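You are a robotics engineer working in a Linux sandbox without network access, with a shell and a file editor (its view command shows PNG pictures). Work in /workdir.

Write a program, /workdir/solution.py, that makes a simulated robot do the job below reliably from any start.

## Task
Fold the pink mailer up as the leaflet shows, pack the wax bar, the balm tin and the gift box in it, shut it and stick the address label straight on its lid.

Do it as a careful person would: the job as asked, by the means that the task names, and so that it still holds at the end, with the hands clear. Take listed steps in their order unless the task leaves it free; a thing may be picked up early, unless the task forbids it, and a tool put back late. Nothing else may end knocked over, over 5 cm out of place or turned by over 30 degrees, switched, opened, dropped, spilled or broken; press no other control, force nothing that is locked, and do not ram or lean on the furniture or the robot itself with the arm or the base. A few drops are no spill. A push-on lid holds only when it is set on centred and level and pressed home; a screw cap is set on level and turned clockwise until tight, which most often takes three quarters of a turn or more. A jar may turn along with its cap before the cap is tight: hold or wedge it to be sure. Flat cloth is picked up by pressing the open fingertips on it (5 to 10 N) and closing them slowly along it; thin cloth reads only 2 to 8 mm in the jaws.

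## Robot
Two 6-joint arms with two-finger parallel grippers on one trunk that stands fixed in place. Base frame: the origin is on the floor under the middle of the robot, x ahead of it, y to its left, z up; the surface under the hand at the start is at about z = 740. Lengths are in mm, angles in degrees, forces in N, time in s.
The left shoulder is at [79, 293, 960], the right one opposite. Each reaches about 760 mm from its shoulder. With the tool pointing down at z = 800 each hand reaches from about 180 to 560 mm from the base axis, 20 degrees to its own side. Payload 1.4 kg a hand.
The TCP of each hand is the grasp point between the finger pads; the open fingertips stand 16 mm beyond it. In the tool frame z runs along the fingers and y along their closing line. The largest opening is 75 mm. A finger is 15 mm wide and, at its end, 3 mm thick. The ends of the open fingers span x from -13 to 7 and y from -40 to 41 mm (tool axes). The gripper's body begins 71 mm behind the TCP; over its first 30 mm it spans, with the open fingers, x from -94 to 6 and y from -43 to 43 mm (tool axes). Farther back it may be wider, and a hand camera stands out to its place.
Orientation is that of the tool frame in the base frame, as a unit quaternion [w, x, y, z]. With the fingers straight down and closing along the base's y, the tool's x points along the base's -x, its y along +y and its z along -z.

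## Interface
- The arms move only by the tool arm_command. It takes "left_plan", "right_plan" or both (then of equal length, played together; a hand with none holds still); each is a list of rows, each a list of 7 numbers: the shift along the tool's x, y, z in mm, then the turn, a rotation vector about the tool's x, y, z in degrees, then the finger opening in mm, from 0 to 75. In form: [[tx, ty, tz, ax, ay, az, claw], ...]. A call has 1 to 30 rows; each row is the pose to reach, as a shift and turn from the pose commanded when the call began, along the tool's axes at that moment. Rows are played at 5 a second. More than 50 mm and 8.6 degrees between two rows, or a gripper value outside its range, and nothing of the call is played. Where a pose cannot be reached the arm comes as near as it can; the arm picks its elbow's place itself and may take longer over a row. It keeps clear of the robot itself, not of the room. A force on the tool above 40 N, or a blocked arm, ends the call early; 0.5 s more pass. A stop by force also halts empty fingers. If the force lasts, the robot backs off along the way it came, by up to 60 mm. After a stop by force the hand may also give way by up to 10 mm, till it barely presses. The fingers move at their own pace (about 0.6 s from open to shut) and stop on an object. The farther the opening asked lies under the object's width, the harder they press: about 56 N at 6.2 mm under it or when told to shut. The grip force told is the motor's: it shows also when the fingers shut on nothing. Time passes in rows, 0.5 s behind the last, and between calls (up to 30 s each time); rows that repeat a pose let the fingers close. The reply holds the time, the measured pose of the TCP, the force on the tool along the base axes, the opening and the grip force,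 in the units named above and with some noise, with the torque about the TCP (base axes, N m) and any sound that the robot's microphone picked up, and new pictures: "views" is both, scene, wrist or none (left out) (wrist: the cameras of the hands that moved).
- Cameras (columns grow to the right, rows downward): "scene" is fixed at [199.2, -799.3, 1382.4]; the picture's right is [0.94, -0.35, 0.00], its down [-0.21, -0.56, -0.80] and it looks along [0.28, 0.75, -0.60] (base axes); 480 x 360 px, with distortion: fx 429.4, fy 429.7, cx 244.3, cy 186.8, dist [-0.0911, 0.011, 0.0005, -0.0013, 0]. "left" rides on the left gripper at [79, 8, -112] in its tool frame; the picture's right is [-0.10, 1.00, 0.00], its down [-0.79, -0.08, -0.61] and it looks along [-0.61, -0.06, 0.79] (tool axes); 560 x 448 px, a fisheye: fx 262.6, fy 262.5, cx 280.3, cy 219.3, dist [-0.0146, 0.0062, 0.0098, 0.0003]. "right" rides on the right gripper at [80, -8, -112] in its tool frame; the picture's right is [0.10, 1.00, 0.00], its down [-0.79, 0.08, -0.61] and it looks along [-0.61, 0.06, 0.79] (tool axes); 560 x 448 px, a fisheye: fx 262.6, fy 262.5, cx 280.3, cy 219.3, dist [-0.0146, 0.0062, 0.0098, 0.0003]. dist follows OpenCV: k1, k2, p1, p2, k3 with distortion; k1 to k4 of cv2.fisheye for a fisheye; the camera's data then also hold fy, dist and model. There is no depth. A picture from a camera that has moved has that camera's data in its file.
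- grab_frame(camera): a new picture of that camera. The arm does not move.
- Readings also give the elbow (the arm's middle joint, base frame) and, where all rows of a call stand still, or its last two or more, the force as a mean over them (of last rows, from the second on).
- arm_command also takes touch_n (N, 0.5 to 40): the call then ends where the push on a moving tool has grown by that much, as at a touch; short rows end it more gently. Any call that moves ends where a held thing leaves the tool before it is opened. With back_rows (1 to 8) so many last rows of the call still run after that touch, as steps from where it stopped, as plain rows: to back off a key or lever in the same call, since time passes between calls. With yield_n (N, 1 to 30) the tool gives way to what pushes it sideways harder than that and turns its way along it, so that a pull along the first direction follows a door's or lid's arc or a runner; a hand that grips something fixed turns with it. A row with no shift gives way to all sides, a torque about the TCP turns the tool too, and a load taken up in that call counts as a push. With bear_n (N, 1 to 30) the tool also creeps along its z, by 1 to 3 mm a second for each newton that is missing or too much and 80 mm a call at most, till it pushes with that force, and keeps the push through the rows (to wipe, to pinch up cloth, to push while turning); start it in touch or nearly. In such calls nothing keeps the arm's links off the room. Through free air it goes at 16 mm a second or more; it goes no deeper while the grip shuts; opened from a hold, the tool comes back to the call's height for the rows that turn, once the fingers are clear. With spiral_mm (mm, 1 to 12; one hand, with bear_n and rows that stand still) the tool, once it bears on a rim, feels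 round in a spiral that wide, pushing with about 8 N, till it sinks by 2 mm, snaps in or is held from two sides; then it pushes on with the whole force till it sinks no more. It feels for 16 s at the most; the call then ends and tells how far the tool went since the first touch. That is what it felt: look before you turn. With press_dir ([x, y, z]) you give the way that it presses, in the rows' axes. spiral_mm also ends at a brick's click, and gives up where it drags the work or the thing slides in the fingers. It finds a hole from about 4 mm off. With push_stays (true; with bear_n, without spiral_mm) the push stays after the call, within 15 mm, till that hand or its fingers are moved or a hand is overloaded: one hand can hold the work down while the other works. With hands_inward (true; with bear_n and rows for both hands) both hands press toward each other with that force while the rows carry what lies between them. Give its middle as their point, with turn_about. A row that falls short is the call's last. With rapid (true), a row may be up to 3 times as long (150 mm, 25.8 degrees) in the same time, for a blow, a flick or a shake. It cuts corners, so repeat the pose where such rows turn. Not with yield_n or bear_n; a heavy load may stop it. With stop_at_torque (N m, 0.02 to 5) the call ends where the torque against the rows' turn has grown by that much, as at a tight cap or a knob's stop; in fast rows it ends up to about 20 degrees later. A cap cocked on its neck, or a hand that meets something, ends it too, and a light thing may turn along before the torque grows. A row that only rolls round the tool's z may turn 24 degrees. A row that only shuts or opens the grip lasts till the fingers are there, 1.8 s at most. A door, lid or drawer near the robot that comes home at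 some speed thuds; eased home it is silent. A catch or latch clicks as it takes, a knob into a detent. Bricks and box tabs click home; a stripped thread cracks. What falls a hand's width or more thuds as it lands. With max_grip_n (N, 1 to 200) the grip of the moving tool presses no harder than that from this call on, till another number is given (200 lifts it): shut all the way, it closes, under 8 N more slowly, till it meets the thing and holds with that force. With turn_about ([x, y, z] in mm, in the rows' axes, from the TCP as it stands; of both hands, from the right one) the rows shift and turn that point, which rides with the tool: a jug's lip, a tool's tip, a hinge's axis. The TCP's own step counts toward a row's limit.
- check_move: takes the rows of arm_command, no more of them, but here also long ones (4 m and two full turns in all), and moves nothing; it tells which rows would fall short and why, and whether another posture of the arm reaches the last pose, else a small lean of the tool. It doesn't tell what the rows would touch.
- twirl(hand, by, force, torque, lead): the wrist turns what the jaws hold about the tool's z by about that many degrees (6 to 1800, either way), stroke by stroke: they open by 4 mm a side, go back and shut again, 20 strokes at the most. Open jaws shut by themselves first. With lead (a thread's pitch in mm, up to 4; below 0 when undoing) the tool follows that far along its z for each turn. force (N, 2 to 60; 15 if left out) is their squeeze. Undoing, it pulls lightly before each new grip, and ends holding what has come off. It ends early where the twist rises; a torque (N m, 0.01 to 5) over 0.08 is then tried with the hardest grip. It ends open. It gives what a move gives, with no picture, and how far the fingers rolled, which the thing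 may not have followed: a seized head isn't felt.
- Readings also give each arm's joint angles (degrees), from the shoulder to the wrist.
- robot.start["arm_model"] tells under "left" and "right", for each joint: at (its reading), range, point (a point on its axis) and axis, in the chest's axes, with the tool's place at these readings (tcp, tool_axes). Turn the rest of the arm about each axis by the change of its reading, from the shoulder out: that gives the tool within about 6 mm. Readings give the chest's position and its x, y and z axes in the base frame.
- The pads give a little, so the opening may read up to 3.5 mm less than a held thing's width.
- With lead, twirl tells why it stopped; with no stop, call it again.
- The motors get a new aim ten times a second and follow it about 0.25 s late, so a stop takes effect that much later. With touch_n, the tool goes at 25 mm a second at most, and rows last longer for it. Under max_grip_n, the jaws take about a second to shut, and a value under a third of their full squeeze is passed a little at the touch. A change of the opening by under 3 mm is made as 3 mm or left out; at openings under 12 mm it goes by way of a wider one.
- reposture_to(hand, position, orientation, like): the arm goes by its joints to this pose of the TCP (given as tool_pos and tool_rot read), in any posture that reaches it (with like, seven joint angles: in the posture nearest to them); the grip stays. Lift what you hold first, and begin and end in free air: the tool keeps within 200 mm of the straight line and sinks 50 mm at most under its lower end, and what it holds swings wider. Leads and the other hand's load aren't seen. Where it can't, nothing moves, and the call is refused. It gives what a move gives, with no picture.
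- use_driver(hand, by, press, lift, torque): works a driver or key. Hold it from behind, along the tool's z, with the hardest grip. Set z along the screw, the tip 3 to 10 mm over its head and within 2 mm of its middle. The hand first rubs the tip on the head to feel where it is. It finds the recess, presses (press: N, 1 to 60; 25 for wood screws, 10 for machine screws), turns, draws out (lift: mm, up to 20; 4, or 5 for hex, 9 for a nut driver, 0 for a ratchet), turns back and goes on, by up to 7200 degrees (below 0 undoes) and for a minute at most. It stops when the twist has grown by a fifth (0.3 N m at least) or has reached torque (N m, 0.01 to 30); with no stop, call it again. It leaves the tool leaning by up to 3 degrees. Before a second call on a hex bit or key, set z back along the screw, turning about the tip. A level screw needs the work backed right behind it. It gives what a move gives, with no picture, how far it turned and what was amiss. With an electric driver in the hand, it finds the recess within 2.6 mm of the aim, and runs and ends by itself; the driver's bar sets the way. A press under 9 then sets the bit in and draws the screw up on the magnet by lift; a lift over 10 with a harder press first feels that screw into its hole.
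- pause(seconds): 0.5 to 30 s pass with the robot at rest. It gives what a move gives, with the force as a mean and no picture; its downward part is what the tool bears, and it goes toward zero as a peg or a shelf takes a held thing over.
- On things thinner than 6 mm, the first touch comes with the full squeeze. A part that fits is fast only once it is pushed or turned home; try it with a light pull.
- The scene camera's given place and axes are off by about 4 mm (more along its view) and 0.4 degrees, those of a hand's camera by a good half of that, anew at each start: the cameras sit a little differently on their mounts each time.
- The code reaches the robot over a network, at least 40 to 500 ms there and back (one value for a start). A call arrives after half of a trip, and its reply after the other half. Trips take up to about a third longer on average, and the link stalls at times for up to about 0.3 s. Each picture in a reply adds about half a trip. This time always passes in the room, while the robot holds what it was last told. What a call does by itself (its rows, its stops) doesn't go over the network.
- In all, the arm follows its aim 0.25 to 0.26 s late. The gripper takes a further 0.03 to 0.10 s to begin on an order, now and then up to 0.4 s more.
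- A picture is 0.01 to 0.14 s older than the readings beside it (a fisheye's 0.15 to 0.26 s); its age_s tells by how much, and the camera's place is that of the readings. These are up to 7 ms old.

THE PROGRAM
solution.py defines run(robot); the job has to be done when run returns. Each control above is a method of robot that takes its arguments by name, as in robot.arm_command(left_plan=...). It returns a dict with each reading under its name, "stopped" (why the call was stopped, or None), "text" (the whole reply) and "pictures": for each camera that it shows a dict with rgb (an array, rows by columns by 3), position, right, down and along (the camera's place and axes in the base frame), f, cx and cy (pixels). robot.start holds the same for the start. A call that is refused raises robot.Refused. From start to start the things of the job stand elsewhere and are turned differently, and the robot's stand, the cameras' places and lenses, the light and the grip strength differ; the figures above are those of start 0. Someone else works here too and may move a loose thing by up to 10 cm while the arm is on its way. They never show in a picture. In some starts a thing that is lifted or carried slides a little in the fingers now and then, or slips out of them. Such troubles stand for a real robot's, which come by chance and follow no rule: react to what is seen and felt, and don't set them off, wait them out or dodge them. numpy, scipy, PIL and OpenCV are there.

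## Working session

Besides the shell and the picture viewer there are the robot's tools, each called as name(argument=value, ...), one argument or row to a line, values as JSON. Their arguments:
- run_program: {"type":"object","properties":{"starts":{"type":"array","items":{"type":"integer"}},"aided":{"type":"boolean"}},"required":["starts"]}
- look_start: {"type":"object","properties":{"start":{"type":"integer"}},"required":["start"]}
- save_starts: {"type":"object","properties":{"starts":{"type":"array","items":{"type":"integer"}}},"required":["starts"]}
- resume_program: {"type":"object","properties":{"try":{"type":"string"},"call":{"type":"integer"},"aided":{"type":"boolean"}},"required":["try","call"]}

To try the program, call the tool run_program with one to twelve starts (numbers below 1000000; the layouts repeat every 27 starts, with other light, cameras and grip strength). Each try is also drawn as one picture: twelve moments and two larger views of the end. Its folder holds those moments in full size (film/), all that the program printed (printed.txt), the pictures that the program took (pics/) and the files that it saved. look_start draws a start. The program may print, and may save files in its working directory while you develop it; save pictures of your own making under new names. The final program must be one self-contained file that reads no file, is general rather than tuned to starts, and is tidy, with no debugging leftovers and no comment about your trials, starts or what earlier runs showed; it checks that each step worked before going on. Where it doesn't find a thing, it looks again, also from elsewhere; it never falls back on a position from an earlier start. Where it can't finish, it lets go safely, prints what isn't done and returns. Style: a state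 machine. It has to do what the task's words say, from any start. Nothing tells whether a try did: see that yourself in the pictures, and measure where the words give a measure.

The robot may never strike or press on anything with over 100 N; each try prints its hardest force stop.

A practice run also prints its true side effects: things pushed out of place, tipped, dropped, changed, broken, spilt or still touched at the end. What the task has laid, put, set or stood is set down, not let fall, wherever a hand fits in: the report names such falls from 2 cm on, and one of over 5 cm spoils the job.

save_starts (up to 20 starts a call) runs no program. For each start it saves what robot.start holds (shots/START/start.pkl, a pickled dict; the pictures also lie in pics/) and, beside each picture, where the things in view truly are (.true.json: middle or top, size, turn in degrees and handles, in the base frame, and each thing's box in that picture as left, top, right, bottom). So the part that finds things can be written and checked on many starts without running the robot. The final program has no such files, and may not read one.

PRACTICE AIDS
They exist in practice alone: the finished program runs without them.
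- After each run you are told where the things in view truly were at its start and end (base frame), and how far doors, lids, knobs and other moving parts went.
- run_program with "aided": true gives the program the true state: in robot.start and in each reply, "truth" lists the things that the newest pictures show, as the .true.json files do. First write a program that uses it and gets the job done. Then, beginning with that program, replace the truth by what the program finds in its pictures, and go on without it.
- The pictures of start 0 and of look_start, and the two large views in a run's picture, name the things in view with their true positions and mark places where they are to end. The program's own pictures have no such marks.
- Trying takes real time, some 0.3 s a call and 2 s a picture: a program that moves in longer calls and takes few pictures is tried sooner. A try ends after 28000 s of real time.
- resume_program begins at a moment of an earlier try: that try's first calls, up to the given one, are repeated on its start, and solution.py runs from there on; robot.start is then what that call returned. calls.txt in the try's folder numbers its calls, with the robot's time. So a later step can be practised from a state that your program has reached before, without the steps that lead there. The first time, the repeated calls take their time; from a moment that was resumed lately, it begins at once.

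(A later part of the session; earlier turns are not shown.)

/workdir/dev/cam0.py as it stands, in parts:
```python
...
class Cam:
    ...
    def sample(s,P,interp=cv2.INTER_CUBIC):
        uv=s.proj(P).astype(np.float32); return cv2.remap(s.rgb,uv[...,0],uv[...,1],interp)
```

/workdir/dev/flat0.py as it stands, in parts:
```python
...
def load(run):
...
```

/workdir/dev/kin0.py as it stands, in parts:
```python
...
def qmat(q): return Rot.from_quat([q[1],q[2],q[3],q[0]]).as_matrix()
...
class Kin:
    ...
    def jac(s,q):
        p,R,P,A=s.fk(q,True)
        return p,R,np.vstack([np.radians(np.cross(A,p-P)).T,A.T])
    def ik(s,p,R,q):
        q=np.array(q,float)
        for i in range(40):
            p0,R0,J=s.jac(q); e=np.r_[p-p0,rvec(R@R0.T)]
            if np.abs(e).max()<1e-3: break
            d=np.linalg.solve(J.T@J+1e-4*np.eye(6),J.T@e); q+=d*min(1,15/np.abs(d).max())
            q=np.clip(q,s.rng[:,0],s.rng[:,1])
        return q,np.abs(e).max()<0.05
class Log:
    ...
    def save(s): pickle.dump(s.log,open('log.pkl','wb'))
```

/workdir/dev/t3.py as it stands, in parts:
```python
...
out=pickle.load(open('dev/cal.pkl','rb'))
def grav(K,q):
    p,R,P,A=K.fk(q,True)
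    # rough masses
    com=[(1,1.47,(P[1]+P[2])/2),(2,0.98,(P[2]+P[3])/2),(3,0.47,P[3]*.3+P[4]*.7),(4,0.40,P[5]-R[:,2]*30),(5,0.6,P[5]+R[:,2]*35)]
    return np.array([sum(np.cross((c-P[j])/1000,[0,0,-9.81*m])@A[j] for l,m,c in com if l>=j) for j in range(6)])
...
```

```bash
cd /workdir; cat > dev/t5.py <<'EOF'
from t3 import *
A=[];B=[]
for s in range(2):
    L=pickle.load(open(f'runs/003_start{s}/log.pkl','rb'))
    for n,k,r in L[1:]:
        if 'qc' not in r: continue
        h=r['h']; K=out[s,h][0]; q,_=K.ik(np.array(r[h+'_tool_pos']),qmat(r[h+'_tool_rot']),r['qc']); p,R,J=K.jac(q)
        tau=np.degrees(J[:3]).T@np.array(r[h+'_ft_force'])/1000+J[3:].T@np.array(r[h+'_moment'])
        A.append(np.r_[q-r['qc'],tau,grav(K,q),r['qc']-r['q0']])
A=np.array(A)
for j in range(6):
    e,t,g,d=A[:,j],A[:,6+j],A[:,12+j],A[:,18+j]; k=np.abs(d)>4
    print(j,'Nm/deg',(e@t)/(e@e),'Nm/rad',(e@t)/(e@e)*57.3,'res',np.std(t-e*(e@t)/(e@e)),'lag',np.mean(-e[k]*np.sign(d[k])),np.std(-e[k]*np.sign(d[k])),'fric',np.mean(-t[k]*np.sign(d[k])),'vs load',np.polyfit(np.abs(g[k]),-e[k]*np.sign(d[k]),1))
ims=[]
for key in [(0,'left'),(1,'left')]:
  for i in (0,1):
    d=out[key][1][i]; c=Cam(d['pic']); c.p=d['mp']+([1.72,-1.37,-.38] if key[0]==0 else [2.48,.94,-.23]); c.R=d['mR']
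    z,y=np.meshgrid(np.arange(25,-100,-.2),np.arange(-70,70,.2),indexing='ij')
    im=c.sample(np.stack([0*y+6,y,z],-1)); im=(255*(im/255)**.55).astype(np.uint8)
    for a in range(-90,21,10):
        for b in range(-60,61,10): cv2.circle(im,((b+70)*5,(25-a)*5),3 if a==0 or b==0 else 1,(0,255,0),-1)
    ims.append(im)
Image.fromarray(np.vstack([np.hstack(ims[:2]),np.hstack(ims[2:])])).save('v/a.png')
EOF
python3 dev/t5.py
```

```text
 ** On entry to DLASCL parameter number  4 had an illegal value
 ** On entry to DLASCL parameter number  4 had an illegal value
 ** On entry to DLASCL parameter number  4 had an illegal value
 ** On entry to DLASCL parameter number  4 had an illegal value
 ** On entry to DLASCL parameter number  5 had an illegal value
 ** On entry to DLASCL parameter number  4 had an illegal value
numpy/lib/_polynomial_impl.py:674: RuntimeWarning: invalid value encountered in divide
  lhs /= scale
Traceback (most recent call last):
  File "/workdir/dev/t5.py", line 13, in <module>
    print(j,'Nm/deg',(e@t)/(e@e),'Nm/rad',(e@t)/(e@e)*57.3,'res',np.std(t-e*(e@t)/(e@e)),'lag',np.mean(-e[k]*np.sign(d[k])),np.std(-e[k]*np.sign(d[k])),'fric',np.mean(-t[k]*np.sign(d[k])),'vs load',np.polyfit(np.abs(g[k]),-e[k]*np.sign(d[k]),1))
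                                                                                                                                                                                                      ~~~~~~~~~~^^^^^^^^^^^^^^^^^^^^^^^^^^^^^^^^^^^^
numpy.linalg.LinAlgError: SVD did not converge in Linear Least Squares
```

View /workdir/v/a.png

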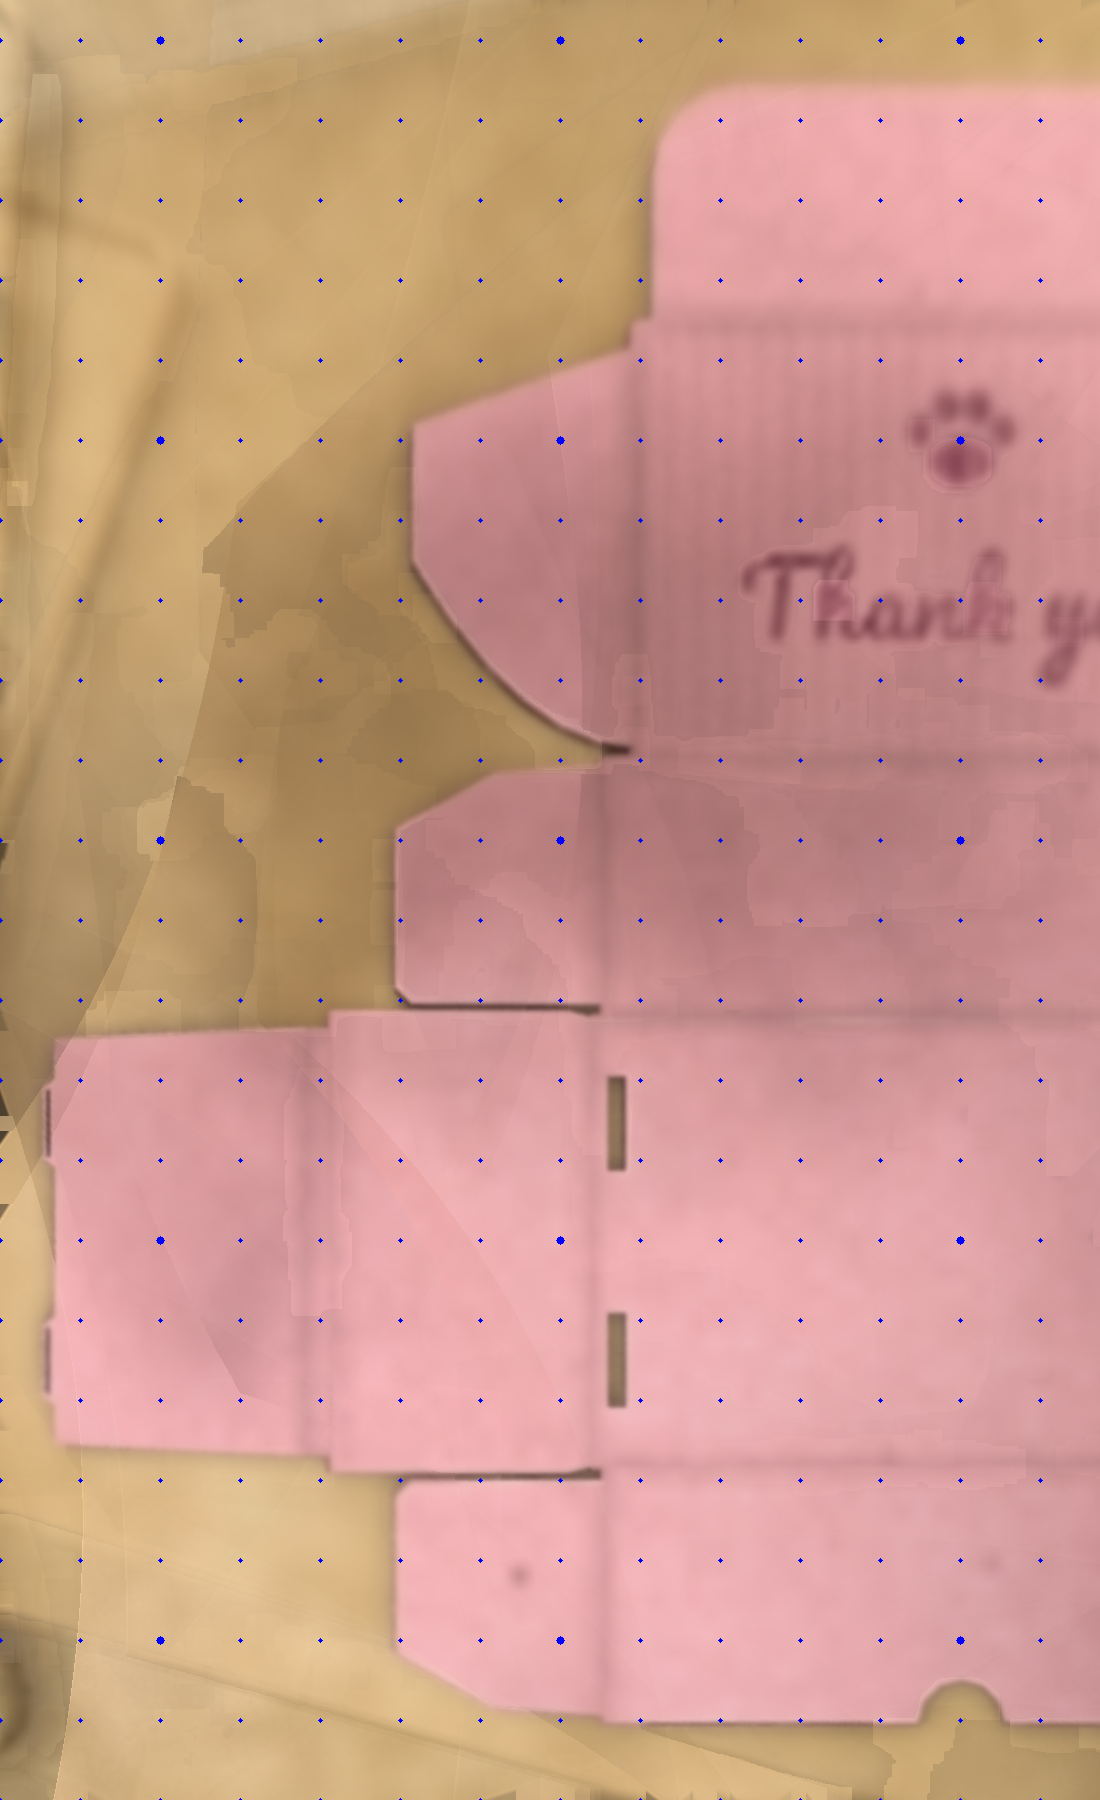

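```bash
cd /workdir; sed -i 's/np.polyfit(np.abs(g\[k\]),/np.polyfit(np.abs(g[k])+np.random.rand(k.sum())*1e-3,/' dev/t5.py; python3 dev/t5.py
```

```text
0 Nm/deg 0.22180197943344906 Nm/rad 12.70925342153663 res 0.1895181949240332 lag 0.23399531515720984 0.1946250270273322 fric 0.07015999649599503 vs load [-65.5    0.27]
1 Nm/deg -0.04428728546963185 Nm/rad -2.537661457409905 res 0.2635240996087064 lag 1.2243565177990783 0.3303578325037202 fric -0.09645743574039797 vs load [0.11 0.22]
2 Nm/deg 0.5690471900747758 Nm/rad 32.60640399128465 res 0.3166013290722403 lag 0.7608735004148296 0.38532503067125723 fric 0.536574590579627 vs load [ 0.41 -1.29]
3 Nm/deg -0.28743928754734116 Nm/rad -16.47027117646265 res 0.38883233727896227 lag 0.5923914087734444 0.2720236690571269 fric -0.2718992652817282 vs load [0.2  0.52]
4 Nm/deg 0.0006484362340564104 Nm/rad 0.037155396211432316 res 0.08723767362908395 lag 0.7141556671706754 0.19489087527252402 fric -0.004412955043659309 vs load [1.23 0.6 ]
5 Nm/deg 0.03895873042086734 Nm/rad 2.232335253115698 res 0.053652081040410374 lag 0.6692529666792619 0.20305661434667727 fric 0.0431107159907261 vs load [-111.57    0.73]
```

View /workdir/v/a.png

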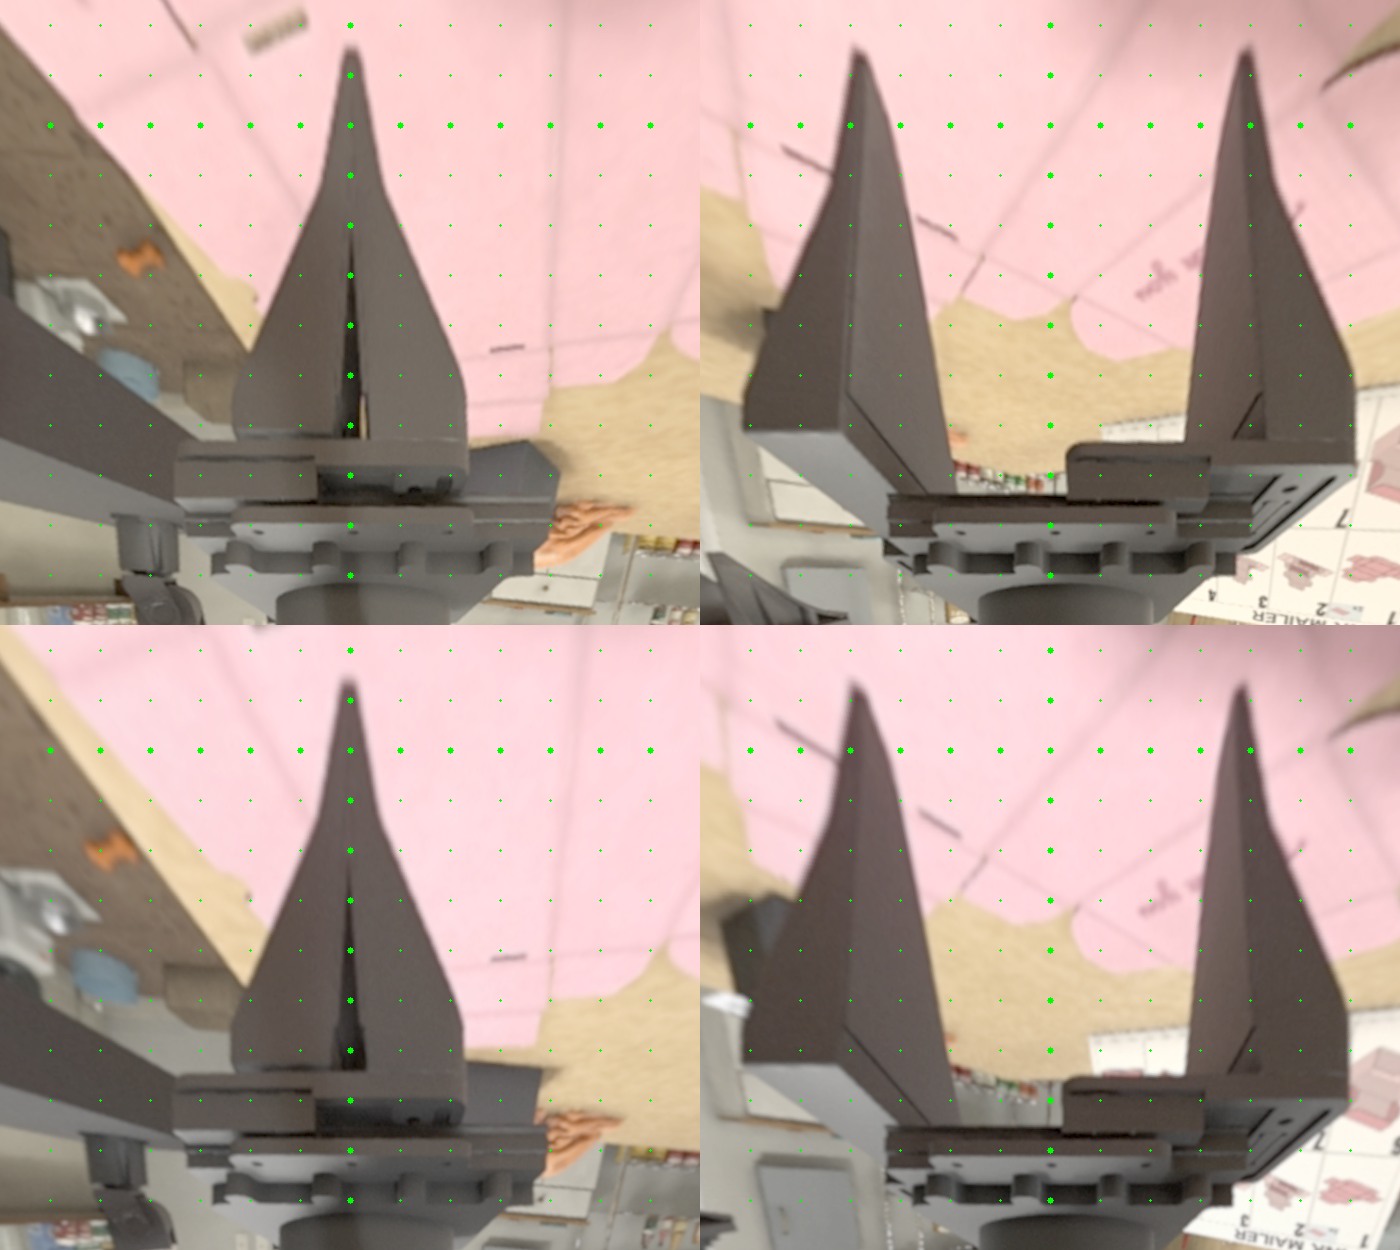

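```bash
cd /workdir; python3 -c "
import pickle
L=pickle.load(open('runs/003_start2/log.pkl','rb'))
for n,k,r in L:
    if 'short' in r['text']: print([l for l in r['text'].split('\n') if 'short' in l],[k for k in r if 'short' in k])
print([ (n,len(r['truth']),list(r['pictures'])) for n,k,r in L[:24]])
"
mkdir -p src; cat > src/10_geom.py <<'EOF'
import itertools

import cv2
import numpy as np
from scipy.ndimage import map_coordinates
from scipy.spatial.transform import Rotation

# ---------------------------------------------------------------- geometry
# Lengths are in mm and angles in degrees; a pose is a 4 x 4 matrix.

X, Y, Z = np.eye(3)
TABLE_Z = 740.0


def unit(v):
    v = np.asarray(v, float)
    return v / (np.linalg.norm(v, axis=-1, keepdims=True) + 1e-12)


def sin(a):
    return np.sin(np.radians(a))


def cos(a):
    return np.cos(np.radians(a))


def atan2(y, x):
    return np.degrees(np.arctan2(y, x))


def wrap(a, period=360.0):
    return (a + period / 2) % period - period / 2


def rotation(vector):
    return Rotation.from_rotvec(np.radians(vector)).as_matrix()


def rotation_vector(matrix):
    return np.degrees(Rotation.from_matrix(matrix[..., :3, :3]).as_rotvec())


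def pose(position=(0, 0, 0), axes=np.eye(3)):
    result = np.eye(4)
    result[:3, :3] = axes
    result[:3, 3] = position
    return result


def shift(x=0.0, y=0.0, z=0.0):
    return pose((x, y, z))


def turn(axis, angle, about=(0, 0, 0)):
    """The turn by an angle about an axis through a point."""
    x, y, z = axis
    k = np.array([[0, -z, y], [z, 0, -x], [-y, x, 0]])
    axes = np.eye(3) + sin(angle) * k + (1 - cos(angle)) * k @ k
    return pose(about - axes @ about, axes)


def inverse(p):
    return np.linalg.inv(p)


def apply(p, points):
    return np.asarray(points, float) @ p[:3, :3].T + p[:3, 3]


def nudge(six):
    """The pose of a shift and a rotation vector."""
    return pose(six[:3], rotation(six[3:]))


def difference(a, b):
    """Shift and rotation vector that lead from pose a to pose b, in a's axes."""
    d = inverse(a) @ b
    return np.concatenate([d[..., :3, 3], rotation_vector(d)], -1)


def heading(p):
    return atan2(p[1, 0], p[0, 0])


def on_table(x, y, yaw, z=TABLE_Z):
    return shift(x, y, z) @ turn(Z, yaw)


def steps(first, last, size):
    """Evenly spaced values after first, up to and with last."""
    count = max(1, int(np.ceil(abs(last - first) / size)))
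    return np.linspace(first, last, count + 1)[1:]

EOF
cat > src/20_arm.py <<'EOF'

# ---------------------------------------------------------------- one arm

TIP = np.array([3.0, 0.0, 16.0])        # end of the shut fingers, tool frame
DOWN = pose(axes=np.diag([-1.0, 1.0, -1.0]))


def hand_pose(point, yaw=0.0, pitch=0.0, lean=0.0, at=TIP):
    """Tool pose that puts the tool point `at` on `point`.

    At zero angles the fingers point down and the camera looks along +x.
    pitch swings the fingers ahead, lean swings them to the left.
    """
    return (pose(point) @ turn(Z, yaw) @ turn(Y, -pitch) @ turn(X, lean)
            @ DOWN @ pose(-np.asarray(at, float)))


class Arm:
    """Kinematics of an arm, and how its true pose differs from the read one."""

    JOINTS = [0, 1, 3, 4, 5, 6]
    FRICTION = np.array([0.3, 1.2, 0.72, 0.6, 0.72, 0.68])   # lag behind the aim
    PLAY = np.array([0.19, 0.08, 0.02, 0.1, 0.19, 0.2])      # lag behind the motor
    # Errors: joint zeros, flex per N m, base shift and tilt, camera mount.
    ERROR_MEAN = np.r_[0, 0, 0, 1, 0, 0, 0.045, 0.04, 0.6, 0.55, 6, 0, -4, 0, -0.5, np.zeros(6)]
    ERROR_SPREAD = np.r_[1, 1, 1, 3, 3, 3, 0.04, 0.04, 0.3, 0.3, 12, 12, 8, 0.6, 0.6,
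                         2.5, 2.5, 2.5, 0.25, 0.25, 0.25]

    def __init__(self, name, start):
        self.name = name
        self.side = 1 if name == "left" else -1
        model = start["arm_model"][name]
        at = np.array(model["at"])[self.JOINTS]
        points = np.array(model["point"])[self.JOINTS] + start["chest position"]
        axes = np.array(model["axis"])[self.JOINTS]
        self.limits = np.array(model["range"])[self.JOINTS]
        self.base = np.r_[points[0, :2], points[1, 2]]
        wrist = points[4] + axes[4] * (axes[4] @ (points[3] - points[4]))
        self.lengths = np.linalg.norm(np.diff([self.base, *points[1:4], wrist], axis=0), axis=1)
        forearm = points[3] - points[2]
        self.crook = at[1] + at[2] - atan2(np.hypot(*forearm[:2]), forearm[2])
        self.to_tcp = np.array(model["tool_axes"]) @ (np.add(model["tcp"], start["chest position"]) - wrist)
        self.errors = self.ERROR_MEAN.copy()
        self.aim = None                  # the pose that the motors were last told
        self.read(start)
        self.aim = self.reading
        self.wanted = self.q.copy()      # the motor angles that this aim is meant to give
        self.sense = np.zeros(6)         # the way that each joint was last driven
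        self.trim = np.zeros(6)
        self.opening = min(self.width, 75.0)
        self.mount = inverse(self.reading) @ View(start["pictures"][name]).pose

    def read(self, reply):
        w, x, y, z = reply[self.name + "_tool_rot"]
        self.reading = pose(reply[self.name + "_tool_pos"], Rotation.from_quat([x, y, z, w]).as_matrix())
        told = np.array(reply[self.name + "_joint angles"])[self.JOINTS]
        self.q = (self.angles(self.reading) + told) / 2
        self.width = reply[self.name + "_grip_width"]
        self.force = np.array(reply[self.name + "_ft_force"])
        self.strain = np.zeros(6) if self.aim is None else self.angles(self.aim) - self.q

    def chain(self, q):
        """Tool pose, and the places of shoulder, elbow and the two wrist joints."""
        q = np.asarray(q, float)[..., None]
        yaw = -self.side * q[..., 0, :]
        ahead, left = cos(yaw) * X + sin(yaw) * Y, cos(yaw) * Y - sin(yaw) * X
        upper, fore, hand = np.moveaxis(np.cumsum(q[..., 1:4, :], -2), -2, 0)
        links = [ahead] + [sin(a) * ahead + cos(a) * Z for a in (upper, fore - self.crook, hand)]
        places = self.base + np.cumsum([n * link for n, link in zip(self.lengths, links)], 0)
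        back = cos(hand) * ahead - sin(hand) * Z
        swing, roll = self.side * (q[..., 4, :] - 90), -self.side * q[..., 5, :]
        z = cos(swing) * links[3] + sin(swing) * left
        across = cos(swing) * left - sin(swing) * links[3]
        tool = np.zeros(q.shape[:-2] + (4, 4))
        tool[..., :3, :3] = np.stack([cos(roll) * back + sin(roll) * across,
                                      cos(roll) * across - sin(roll) * back, z], -1)
        tool[..., :3, 3] = places[3] + tool[..., :3, :3] @ self.to_tcp
        tool[..., 3, 3] = 1
        return tool, places

    def angles(self, tool):
        """Joint angles of a tool pose; out of reach the elbow comes out straight."""
        x, z = tool[..., :3, 0], tool[..., :3, 2]
        wrist = tool[..., :3, 3] - tool[..., :3, :3] @ self.to_tcp - self.base
        yaw = atan2(wrist[..., 1], wrist[..., 0])

        def split(v):
            return cos(yaw) * v[..., 0] + sin(yaw) * v[..., 1], cos(yaw) * v[..., 1] - sin(yaw) * v[..., 0], v[..., 2]

        z_ahead, z_left, z_up = split(z)
        x_ahead, x_left, x_up = split(x)
        hand = 180 - atan2(z_ahead, -z_up)
        swing = atan2(z_left, np.hypot(z_ahead, z_up))
        roll = atan2(cos(swing) * x_left - sin(swing) * (sin(hand) * x_ahead + cos(hand) * x_up),
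                     cos(hand) * x_ahead - sin(hand) * x_up)
        offset, upper, fore, last = self.lengths
        out = split(wrist)[0] - offset - last * sin(hand)
        up = wrist[..., 2] - last * cos(hand)
        bend = np.degrees(np.arccos(np.clip((out**2 + up**2 - upper**2 - fore**2) / (2 * upper * fore), -1, 1)))
        shoulder = atan2(out, up) - atan2(fore * sin(bend), upper + fore * cos(bend))
        elbow = bend + self.crook
        return np.stack([-self.side * yaw, shoulder, elbow, hand - shoulder - elbow,
                         90 + self.side * swing, -self.side * roll], -1)

    def load(self, q):
        """Rough torque of the arm's own weight on the four middle joints (N m)."""
        upper, fore, hand = np.moveaxis(np.cumsum(q[..., 1:4], -1), -1, 0)
        swing = q[..., 4] - 90
        wrist = sin(hand) * (0.96 + 0.43 * cos(swing))
        elbow = wrist + 4.85 * sin(fore - self.crook)
        return np.stack([elbow + 8.25 * sin(upper), elbow, wrist, 0.43 * cos(hand) * sin(swing)], -1)

    def true_pose(self, q, sense=0.0, errors=None):
        e = self.errors if errors is None else errors
        bent = q + e[:6] - self.PLAY * sense
        bent[..., 1:5] += e[6:10] * self.load(q)
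        return pose(self.base) @ nudge(np.r_[e[10:15], 0]) @ pose(-self.base) @ self.chain(bent)[0]

    def motor_angles(self, tool):
        """Motor angles that bring the tool truly to a pose."""
        target = tool
        for _ in range(3):
            q = self.angles(target)
            target = self.chain(q)[0] @ inverse(self.true_pose(q)) @ tool
        return self.angles(target)

    def margin(self, tool):
        """How far (degrees) the joints stay from their ends at these poses."""
        q = self.motor_angles(np.asarray(tool))
        ends = np.minimum(q - self.limits[:, 0], self.limits[:, 1] - q).min(-1)
        return np.minimum(ends, q[..., 2] - self.crook - 14)

    @property
    def slack(self):
        return np.clip(self.strain / self.FRICTION, -1, 1)

    @property
    def tool(self):
        """Where the tool truly is."""
        return self.true_pose(self.q, self.slack)

    @property
    def goal(self):
        """Where the tool was last meant to be."""
        return self.true_pose(self.wanted)

    @property
    def true_mount(self):
        return pose(self.errors[15:18]) @ self.mount @ pose(axes=rotation(self.errors[18:]))

    def aims(self, q):
        """Motor aims for a run of wanted angles: each joint is led by its friction."""
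        senses = []
        for change in np.diff(np.vstack([self.wanted, q]), axis=0):
            self.sense = np.clip(self.sense + change / 0.1, -1, 1)
            senses.append(self.sense)
        self.wanted = q[-1]
        return self.chain(q + self.trim + (self.FRICTION + self.PLAY) * senses)[0]

EOF
cat > src/15_view.py <<'EOF'

# ---------------------------------------------------------------- pictures

class View:
    """A picture with the lens and the pose of its camera."""

    def __init__(self, picture):
        self.rgb = np.asarray(picture["rgb"], np.float32)
        u, _, v = np.linalg.svd(np.array([picture["right"], picture["down"], picture["along"]], float).T)
        self.pose = pose(picture["position"], u @ v)
        self.focal = np.array([picture["f"], picture.get("fy", picture["f"])])
        self.centre = np.array([picture["cx"], picture["cy"]])
        self.k = np.r_[np.asarray(picture.get("dist", []), float), np.zeros(5)]
        self.fisheye = picture.get("model") == "fisheye"
        red, green, blue = np.moveaxis(self.rgb, -1, 0)
        self.light = (red + green + blue) / 3
        self.pink = (red + blue - 2 * green) / (3 * self.light + 30)

    def lens(self, points):
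        """Pixels of points given in the camera's frame."""
        k = self.k
        if self.fisheye:
            radius = np.hypot(points[..., 0], points[..., 1]) + 1e-9
            angle = np.arctan2(radius, points[..., 2])
            s = np.minimum(angle, 1.6)**2
            gain = angle * (1 + s * (k[0] + s * (k[1] + s * (k[2] + s * k[3])))) / radius
            return points[..., :2] * gain[..., None] * self.focal + self.centre
        x, y = np.moveaxis(points[..., :2] / np.maximum(points[..., 2:], 1e-3), -1, 0)
        s = np.minimum(x * x + y * y, 2)
        gain = 1 + s * (k[0] + s * (k[1] + s * k[4]))
        return np.stack([x * gain + 2 * k[2] * x * y + k[3] * (s + 2 * x * x),
                         y * gain + 2 * k[3] * x * y + k[2] * (s + 2 * y * y)], -1) * self.focal + self.centre

    def project(self, points):
        return self.lens((np.asarray(points, float) - self.pose[:3, 3]) @ self.pose[:3, :3])

    def rays(self, pixels):
        """Directions in the base frame that pixels look along."""
        guess = (np.asarray(pixels, float) - self.centre) / self.focal
        for _ in range(8):
            if self.fisheye:
                angle = np.linalg.norm(guess, axis=-1, keepdims=True) + 1e-9
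                ray = np.concatenate([guess * np.sin(angle) / angle, np.cos(angle)], -1)
            else:
                ray = np.concatenate([guess, np.ones_like(guess[..., :1])], -1)
            guess = guess + (pixels - self.lens(ray)) / self.focal
        return unit(ray) @ self.pose[:3, :3].T

    def on_plane(self, pixels, z):
        rays = self.rays(pixels)
        return self.pose[:3, 3] + rays * (z - self.pose[2, 3]) / np.minimum(rays[..., 2:], -1e-3)


def sample(image, pixels, outside=np.nan):
    return map_coordinates(image, [pixels[..., 1], pixels[..., 0]], order=1, cval=outside)

EOF
cat > dev/t6.py <<'EOF'
exec(open('src/10_geom.py').read()+open('src/15_view.py').read()+open('src/20_arm.py').read())
import pickle,time
np.set_printoptions(precision=2,suppress=True,linewidth=200)
L=pickle.load(open('runs/003_start0/log.pkl','rb'))
for h in('left','right'):
    a=Arm(h,L[0][2]); print(a.lengths,a.crook,a.to_tcp); E=[]
    for n,k,r in L:
        if 'qc' in r: a.read(r); t=np.array(r[h+'_joint angles'])[a.JOINTS]; E.append(np.r_[a.angles(a.reading)-t,difference(a.reading,a.chain(t)[0])])
    print(np.mean(E,0),np.std(E,0)); print(difference(a.true_pose(a.motor_angles(a.reading)),a.reading))
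EOF
python3 dev/t6.py
```

```text
['right hand out of reach, approached as far as the arm can: row 1 (row 1: joint 4 at its end (1 is at the shoulder); short by 4.0 mm and 2.0 degrees)'] []
['right hand out of reach, approached as far as the arm can: row 2 (row 2: joint 4 at its end (1 is at the shoulder); short by 18.0 mm and 4.0 degrees)'] []
[('start', 16, ['scene', 'right', 'left']), ('arm_command', 16, []), ('arm_command', 16, []), ('grab_frame', 16, ['scene']), ('arm_command', 16, ['left']), ('arm_command', 16, ['left']), ('arm_command', 16, ['left']), ('arm_command', 16, ['left']), ('arm_command', 16, ['left']), ('arm_command', 16, ['left']), ('arm_command', 16, ['left']), ('arm_command', 16, ['left']), ('arm_command', 16, ['left']), ('arm_command', 16, ['left']), ('arm_command', 16, ['left']), ('arm_command', 16, ['left']), ('arm_command', 16, ['left']), ('arm_command', 16, ['left']), ('arm_command', 16, ['left']), ('arm_command', 16, ['left']), ('arm_command', 16, []), ('arm_command', 16, []), ('arm_command', 16, []), ('arm_command', 16, [])]
[ 19.98 264.01 252.26  73.99] 13.765306469601853 [ 44.09   0.03 166.34]
[-0.01  0.03 -0.02  0.03 -0.03 -0.    0.    0.03 -0.03 -0.03 -0.04  0.  ] [0.04 0.05 0.07 0.06 0.04 0.05 0.15 0.29 0.15 0.05 0.05 0.05]
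[ 0.  0.  0. -0. -0.  0.]
[ 19.97 263.96 252.24  73.98] 13.761074305043763 [ 43.99   0.06 166.32]
[-0.02  0.01  0.   -0.03 -0.03  0.02  0.11 -0.02 -0.08  0.03  0.03 -0.04] [0.04 0.06 0.08 0.08 0.06 0.06 0.18 0.15 0.17 0.06 0.06 0.06]
[ 0. -0.  0.  0. -0. -0.]
```

```bash
cd /workdir; python3 - <<'EOF'
s=open('src/20_arm.py').read()
s=s.replace('''        told = np.array(reply[self.name + "_joint angles"])[self.JOINTS]
        self.q = (self.angles(self.reading) + told) / 2
''','''        self.q = self.angles(self.reading)
''')
open('src/20_arm.py','w').write(s)
EOF
cat > dev/t7.py <<'EOF'
exec(open('src/10_geom.py').read()+open('src/15_view.py').read()+open('src/20_arm.py').read())
import pickle,time
from scipy.optimize import least_squares
np.set_printoptions(precision=2,suppress=True,linewidth=200)
ZS=np.r_[np.arange(11,-11,-3.),np.arange(-17,-43,-3.)]
def pts(g,w):
    y=np.where(ZS>-13,g[0]+g[1]*ZS,g[2]+g[3]*(ZS+30))+w/2
    return np.vstack([np.c_[g[4]+0*y,s*y+g[5],ZS] for s in(1,-1)]),np.repeat([1,-1],len(ZS))[:,None]*Y
def meas(v,P,N,w):
    uv=v.project(P); n=unit(v.project(P+N)-uv); s=np.arange(-w-3,w+3.01,.5); l=sample(v.light,uv[:,None]+n[:,None]*s[:,None])
    g=(l[:,12:]+l[:,9:-3]-l[:,3:-9]-l[:,:-12])/(l[:,:-12]+l[:,3:-9]+60); j=g.argmax(1); r=np.arange(len(P))
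    seg=l[r[:,None],j[:,None]+np.arange(13)]; a=seg[:,:2].mean(1); b=seg[:,-2:].mean(1)
    d=s[j]+((seg-b[:,None])/(a-b+1e-6)[:,None]).sum(1)*.5-.25
    return uv+n*d[:,None],n,g[r,j]>.6
g=np.array([4.5,-.19,14.3,-.43,6.5,0])
D=[]
for s in range(3):
    L=pickle.load(open(f'runs/003_start{s}/log.pkl','rb'))
    for h in('left','right'):
        a=Arm(h,L[0][2]); vs=[];M=[]
        for n,k,r in L[1:]:
            if h in r['pictures']: a.read(r); v=View(r['pictures'][h]); M.append(difference(a.mount,inverse(a.reading)@v.pose)); v.w=a.width; vs.append(v)
        D.append((a.mount@nudge(np.mean(M,0)),vs))
x=np.r_[g,np.zeros(18)]
for w in (12,4,3):
    for i,(m,vs) in enumerate(D):
        for v in vs: v.pose=pose(x[6+3*i:9+3*i])@m; v.m=meas(v,*pts(x,v.w),w)
    def f(x):
        e=[x[6:]*.01,[(x[4]-6.5)*100,x[5]*100,(x[0]-4.5)*100]]
        for i,(m,vs) in enumerate(D):
            for v in vs: v.pose=pose(x[6+3*i:9+3*i])@m; e.append(((v.project(pts(x,v.w)[0])-v.m[0])*v.m[1]).sum(1)[v.m[2]])
        return np.hstack(e)
    r=least_squares(f,x,loss='cauchy',f_scale=w/8); x=r.x; print(x[:6],np.median(np.abs(r.fun)),len(r.fun))
print(x[6:].reshape(-1,3))
EOF
python3 dev/t7.py
```

```text
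[ 4.27 -0.17 13.46 -0.4   6.5  -0.  ] 0.2873433531568867 3075
[ 2.58 -0.16 11.44 -0.41  6.5  -0.  ] 0.14760459114774127 971
[ 4.5  -0.16 13.67 -0.39  6.5  -0.  ] 0.09297533784483741 313
[[  6.75   1.32  -7.13]
 [ -1.51   3.66  10.48]
 [ -0.     0.    -0.  ]
 [-11.08  -2.03 -23.13]
 [ -0.     0.    -0.  ]
 [-17.45   5.64  -6.08]]
```

```bash
cd /workdir; python3 - <<'EOF'
s=open('dev/t7.py').read()
s=s.replace("for w in (12,4,3):","for w in (12,8,4,3,3):").replace("x[6:]*.01,[(x[4]-6.5)*100,x[5]*100,(x[0]-4.5)*100]","x[6:]*.01*w,x[6:].reshape(-1,3).mean(0)*.0").replace("r=least_squares(f,x,loss='cauchy',f_scale=w/8); x=r.x","k=np.r_[1,2,3,6:24] if w<4 else np.r_[6:24]\n    def F(y): x[k]=y; return f(x)\n    r=least_squares(F,x[k],loss='cauchy',f_scale=w/8); x[k]=r.x")
s+='''
ims=[]
for i,(m,vs) in enumerate(D):
  for v in vs[:2]:
    im=cv2.resize(v.rgb[160:320,120:440].astype(np.uint8),None,fx=2,fy=2)
    for p,q,ok in zip(v.project(pts(x,v.w)[0]),v.m[0],v.m[2]):
        cv2.circle(im,tuple(((p+.5-[120,160])*2).astype(int)),1,(0,255,0) if ok else (255,0,0),-1)
    ims.append(im)
cv2.imwrite('v/a.png',np.vstack([np.hstack(ims[i:i+3]) for i in range(0,12,3)])[...,::-1])
'''
open('dev/t7.py','w').write(s)
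EOF
python3 dev/t7.py
```

```text
[ 4.5  -0.19 14.3  -0.43  6.5   0.  ] 0.34021798479652143 3075
[ 4.5  -0.19 14.3  -0.43  6.5   0.  ] 0.3700573529044937 1653
[ 4.5  -0.19 14.3  -0.43  6.5   0.  ] 0.28668347209503064 474
[ 4.5  -0.18 13.25 -0.42  6.5   0.  ] 0.16397191915821896 669
[ 4.5  -0.18 13.4  -0.41  6.5   0.  ] 0.19177709259637843 1286
[[-3.18 -1.1  -3.32]
 [ 0.97  0.47 -0.81]
 [ 7.01 -0.9  -0.06]
 [-1.09  0.67 -0.05]
 [-9.22 -3.52 17.84]
 [-3.82  2.57  3.9 ]]
```

View /workdir/v/a.png

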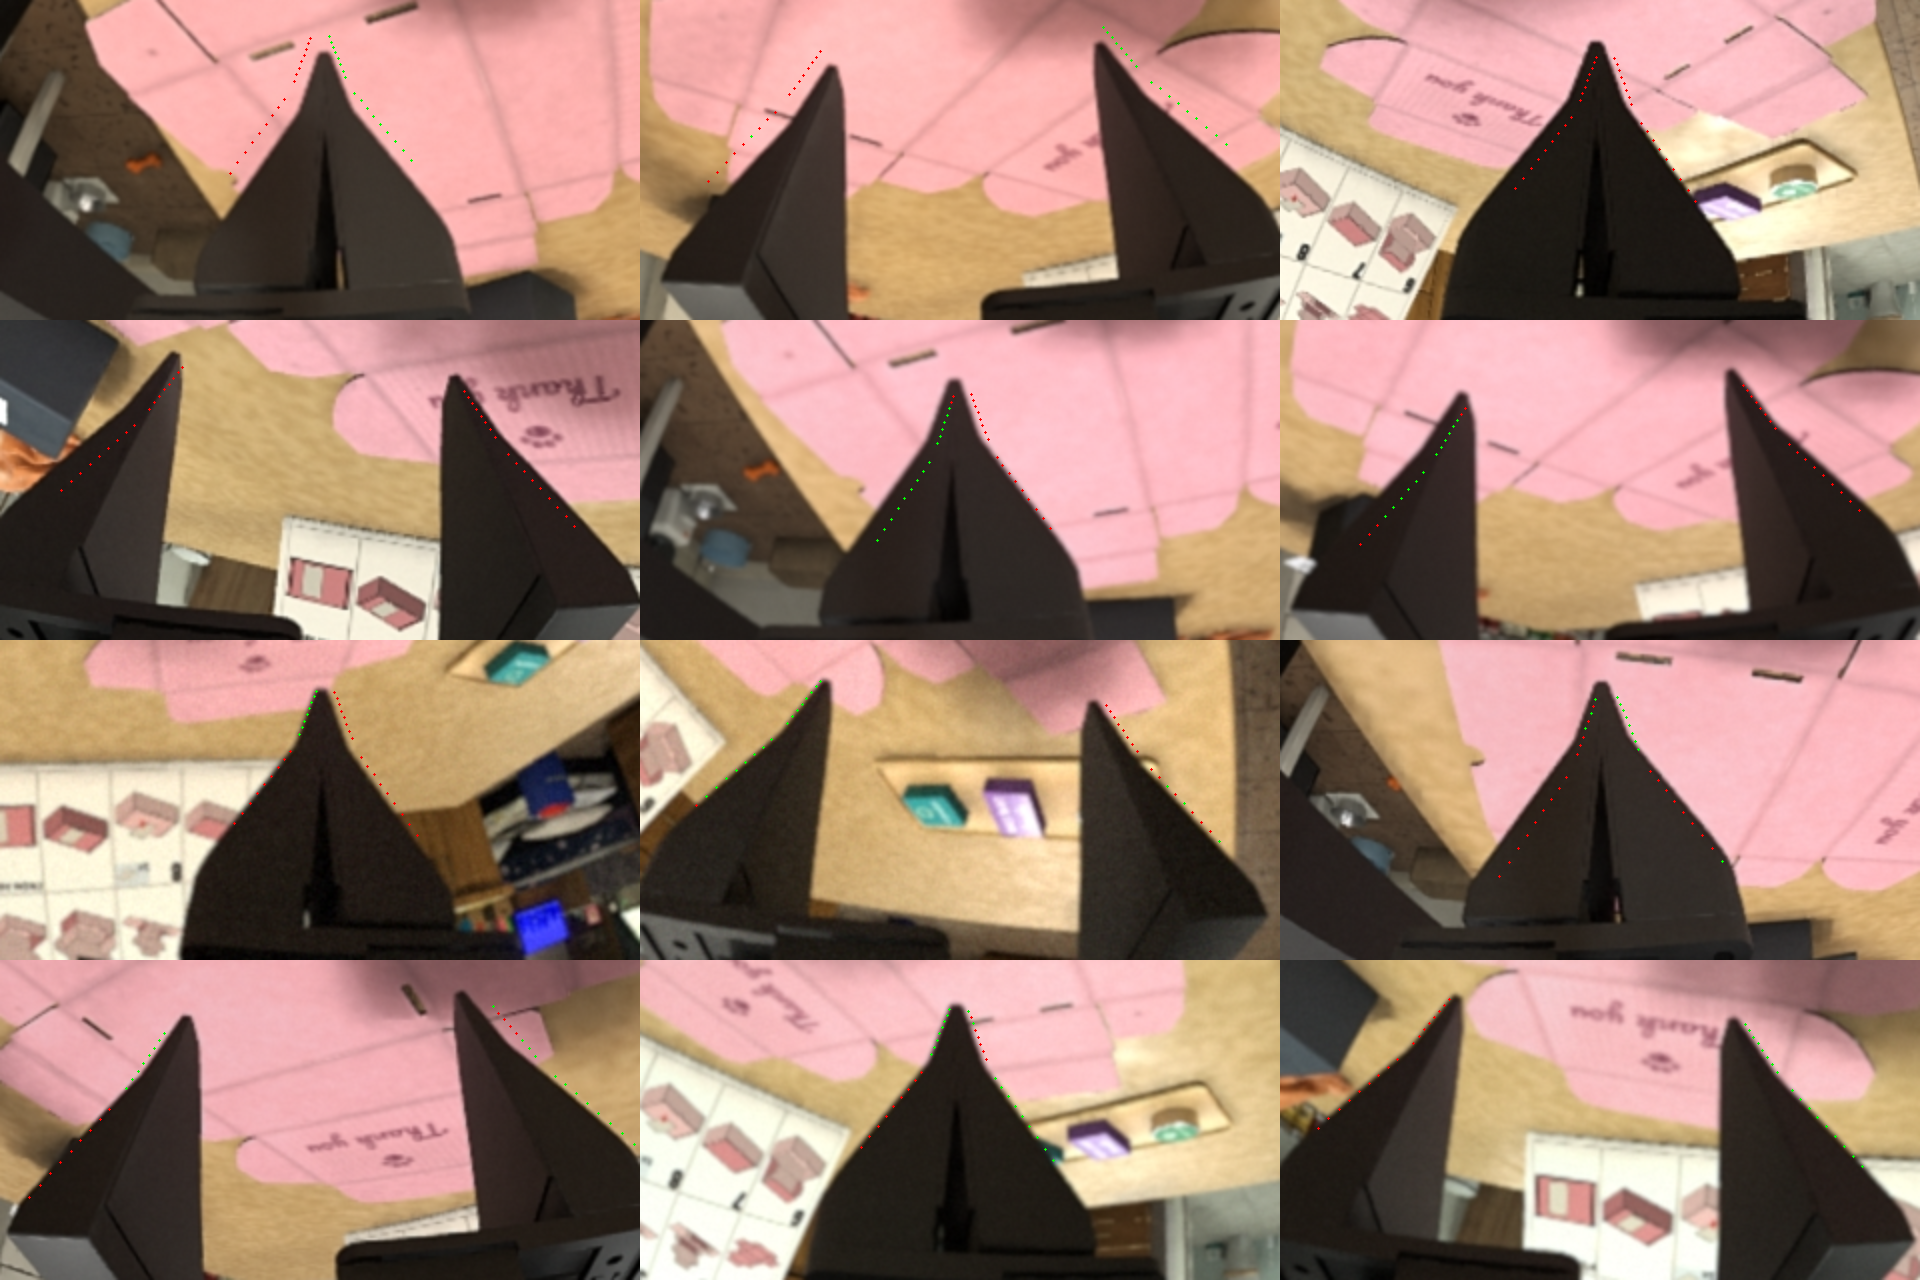

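```bash
cd /workdir; cat >> src/15_view.py <<'EOF'

def edge_normals(view, points, along, outward):
    """Pixels of points on edges, and the edges' outward normals in the picture."""
    pixels = view.project(points)
    normals = unit(view.project(points + 0.5 * along) - pixels)[:, ::-1] * [1, -1]
    sign = np.sign(((view.project(points + 0.5 * outward) - pixels) * normals).sum(1))
    return pixels, normals * sign[:, None]


def across(pixels, normals, reach):
    """Pixels at half-pixel steps along the normals."""
    return pixels[:, None] + normals[:, None] * np.arange(-reach - 3, reach + 3.1, 0.5)[:, None]


def fall(profiles):
    """How much the values fall at each place of the profiles."""
    weights = [-0.08, -0.17, -0.27, -0.29, -0.19, 0, 0.19, 0.29, 0.27, 0.17, 0.08]
    count = profiles.shape[1] - 10
    return -np.nan_to_num(sum(w * profiles[:, i:i + count] for i, w in enumerate(weights)))


def strongest(scores):
    """Offset (pixels) and height of the highest peak in each row."""
    before, here, after = scores[:, :-2], scores[:, 1:-1], scores[:, 2:]
    peaks = np.where((here >= before) & (here > after), here, 0)
    at = np.arange(len(scores)), peaks.argmax(1)
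    fine = 0.5 * (after[at] - before[at]) / np.maximum(2 * here[at] - before[at] - after[at], 1e-9)
    return (at[1] + np.clip(fine, -1, 1) - (here.shape[1] - 1) / 2) / 2, peaks[at]


def settle(residuals, start, mean, spread, scale, rounds=3):
    """Robust least squares with a prior; gives the values and their information."""
    x = np.array(start, float)
    prior = 1 / np.asarray(spread, float)**2
    for _ in range(rounds):
        e = residuals(x)
        slopes = np.stack([(residuals(x + d) - e) / 0.01 for d in np.eye(len(x)) * 0.01], 1)
        weighted = slopes.T / (1 + (e / scale)**2)
        information = weighted @ slopes + np.diag(prior)
        x -= np.linalg.solve(information, weighted @ e + prior * (x - mean))
    return x, information

EOF
cat > dev/t7.py <<'EOF'
exec(open('src/10_geom.py').read()+open('src/15_view.py').read()+open('src/20_arm.py').read())
import pickle,time
np.set_printoptions(precision=2,suppress=True,linewidth=200)
ZS=np.r_[np.arange(11,-11,-3.),np.arange(-17,-43,-3.)]
def pts(g,w):
    y=np.where(ZS>-13,g[0]+g[1]*ZS,g[2]+g[3]*(ZS+30))+w/2; sl=np.where(ZS>-13,g[1],g[3])
    P=np.vstack([np.c_[6.5+0*y,s*y,ZS] for s in(1,-1)]); T=np.vstack([np.c_[0*y,s*sl,1+0*y] for s in(1,-1)]); N=np.repeat([1,-1],len(ZS))[:,None]*Y
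    if w<2: P=np.vstack([P]+[[6.5,0,g[4]]]*4); T=np.vstack([T]+[Y]*4); N=np.vstack([N]+[Z]*4)
    return P,T,N
def meas(v,P,T,N,w):
    uv,n=edge_normals(v,P,T,N); d,h=strongest(-fall(sample(v.light,across(uv,n,w))))
    return uv+n*d[:,None],n,h>35
g=np.array([4.5,-.19,14.3,-.43,15.5])
D=[]
for s in range(3):
    L=pickle.load(open(f'runs/003_start{s}/log.pkl','rb'))
    for h in('left','right'):
        a=Arm(h,L[0][2]); vs=[];M=[]
        for n,k,r in L[1:]:
            if h in r['pictures']: a.read(r); v=View(r['pictures'][h]); M.append(difference(a.mount,inverse(a.reading)@v.pose)); v.w=a.width; vs.append(v)
        D.append((a.mount@nudge(np.mean(M,0)),vs[:9]))
x0=x=np.r_[g,np.zeros(18)]
for w in (12,8,4,3,3):
    for i,(m,vs) in enumerate(D):
        for v in vs: v.pose=pose(x[5+3*i:8+3*i])@m; v.m=meas(v,*pts(x,v.w),w)
    def f(x):
        e=[]
        for i,(m,vs) in enumerate(D):
            for v in vs: v.pose=pose(x[5+3*i:8+3*i])@m; e.append(((v.project(pts(x,v.w)[0])-v.m[0])*v.m[1]).sum(1)[v.m[2]])
        return np.hstack(e)
    x,I=settle(f,x,x0,np.r_[np.array([1,.1,1,.1,1e-3])*(1 if w<4 else 1e-3),[5]*18],w/6); print(x[:5],np.median(np.abs(f(x))),len(f(x)))
print(x[5:].reshape(-1,3),np.sqrt(np.diag(np.linalg.inv(I))))
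EOF
python3 dev/t7.py
```

```text
[ 4.5  -0.19 14.3  -0.43 15.5 ] 0.21893763128532484 1823
[ 4.5  -0.19 14.3  -0.43 15.5 ] 0.21517289137538345 1817
[ 4.5  -0.19 14.3  -0.43 15.5 ] 0.21275654401951136 1809
[ 4.26 -0.18 14.12 -0.42 15.5 ] 0.1133796853828021 1810
[ 4.26 -0.18 14.12 -0.42 15.5 ] 0.11171995294501755 1811
[[ 0.48 -1.95  2.84]
 [-5.79  3.2   7.22]
 [ 1.45  0.91  4.43]
 [-0.73  1.5   2.32]
 [-3.8  -1.75  4.02]
 [-3.91  3.04  5.43]] [0.04 0.   0.06 0.   0.   0.13 0.04 0.33 0.12 0.04 0.32 0.13 0.04 0.32 0.13 0.04 0.33 0.12 0.04 0.34 0.12 0.04 0.32]
```

```bash
cd /workdir; python3 - <<'EOF'
s=open('dev/t7.py').read()
s=s.replace("+w/2; sl","+(w if w>2 else g[5])/2; sl").replace("g=np.array([4.5,-.19,14.3,-.43,15.5])","g=np.array([5,-.19,14.8,-.43,15.5,-1])")
s=s.replace("x0=x=np.r_[g,np.zeros(18)]","""for s in range(3,20):
    st=pickle.load(open(f'shots/{s}/start.pkl','rb'))
    for h in('left','right'):
        a=Arm(h,st); v=View(st['pictures'][h]); v.w=a.width; D.append((a.mount,[v]))
x0=x=np.r_[g,np.zeros(3*len(D))]""").replace("5+3*i:8+3*i","6+3*i:9+3*i").replace("[1,.1,1,.1,1e-3]","[1,.1,1,.1,2,2]").replace("[5]*18","[2.3]*(3*len(D))").replace("x[:5]","x[:6]").replace("w<4","w<9").replace("vs[:9]","vs[:5]")
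s=s[:s.index("print(x[5:]")]+"M=x[6:].reshape(-1,3); print(M[:6],M.mean(0),M.std(0))"
open('dev/t7.py','w').write(s)
EOF
python3 dev/t7.py
```

```text
[ 5.   -0.19 14.8  -0.43 15.5  -1.  ] 0.1680418694212098 2141
[ 5.2  -0.18 14.73 -0.42 14.85 -2.07] 0.11419930105854137 2128
[ 5.21 -0.18 14.73 -0.42 14.82 -2.06] 0.11050979499941473 2126
[ 5.21 -0.18 14.73 -0.42 14.83 -2.07] 0.1123414373844929 2123
[ 5.21 -0.18 14.73 -0.42 14.83 -2.07] 0.11175865480324462 2123
[[ 2.44 -1.76 -1.19]
 [-3.9   3.07  3.14]
 [ 3.48  1.16  0.36]
 [ 1.28  1.33 -1.76]
 [-1.88 -1.56 -0.09]
 [-2.    2.9   1.38]] [0.05 0.69 0.02] [1.66 1.94 1.31]
```

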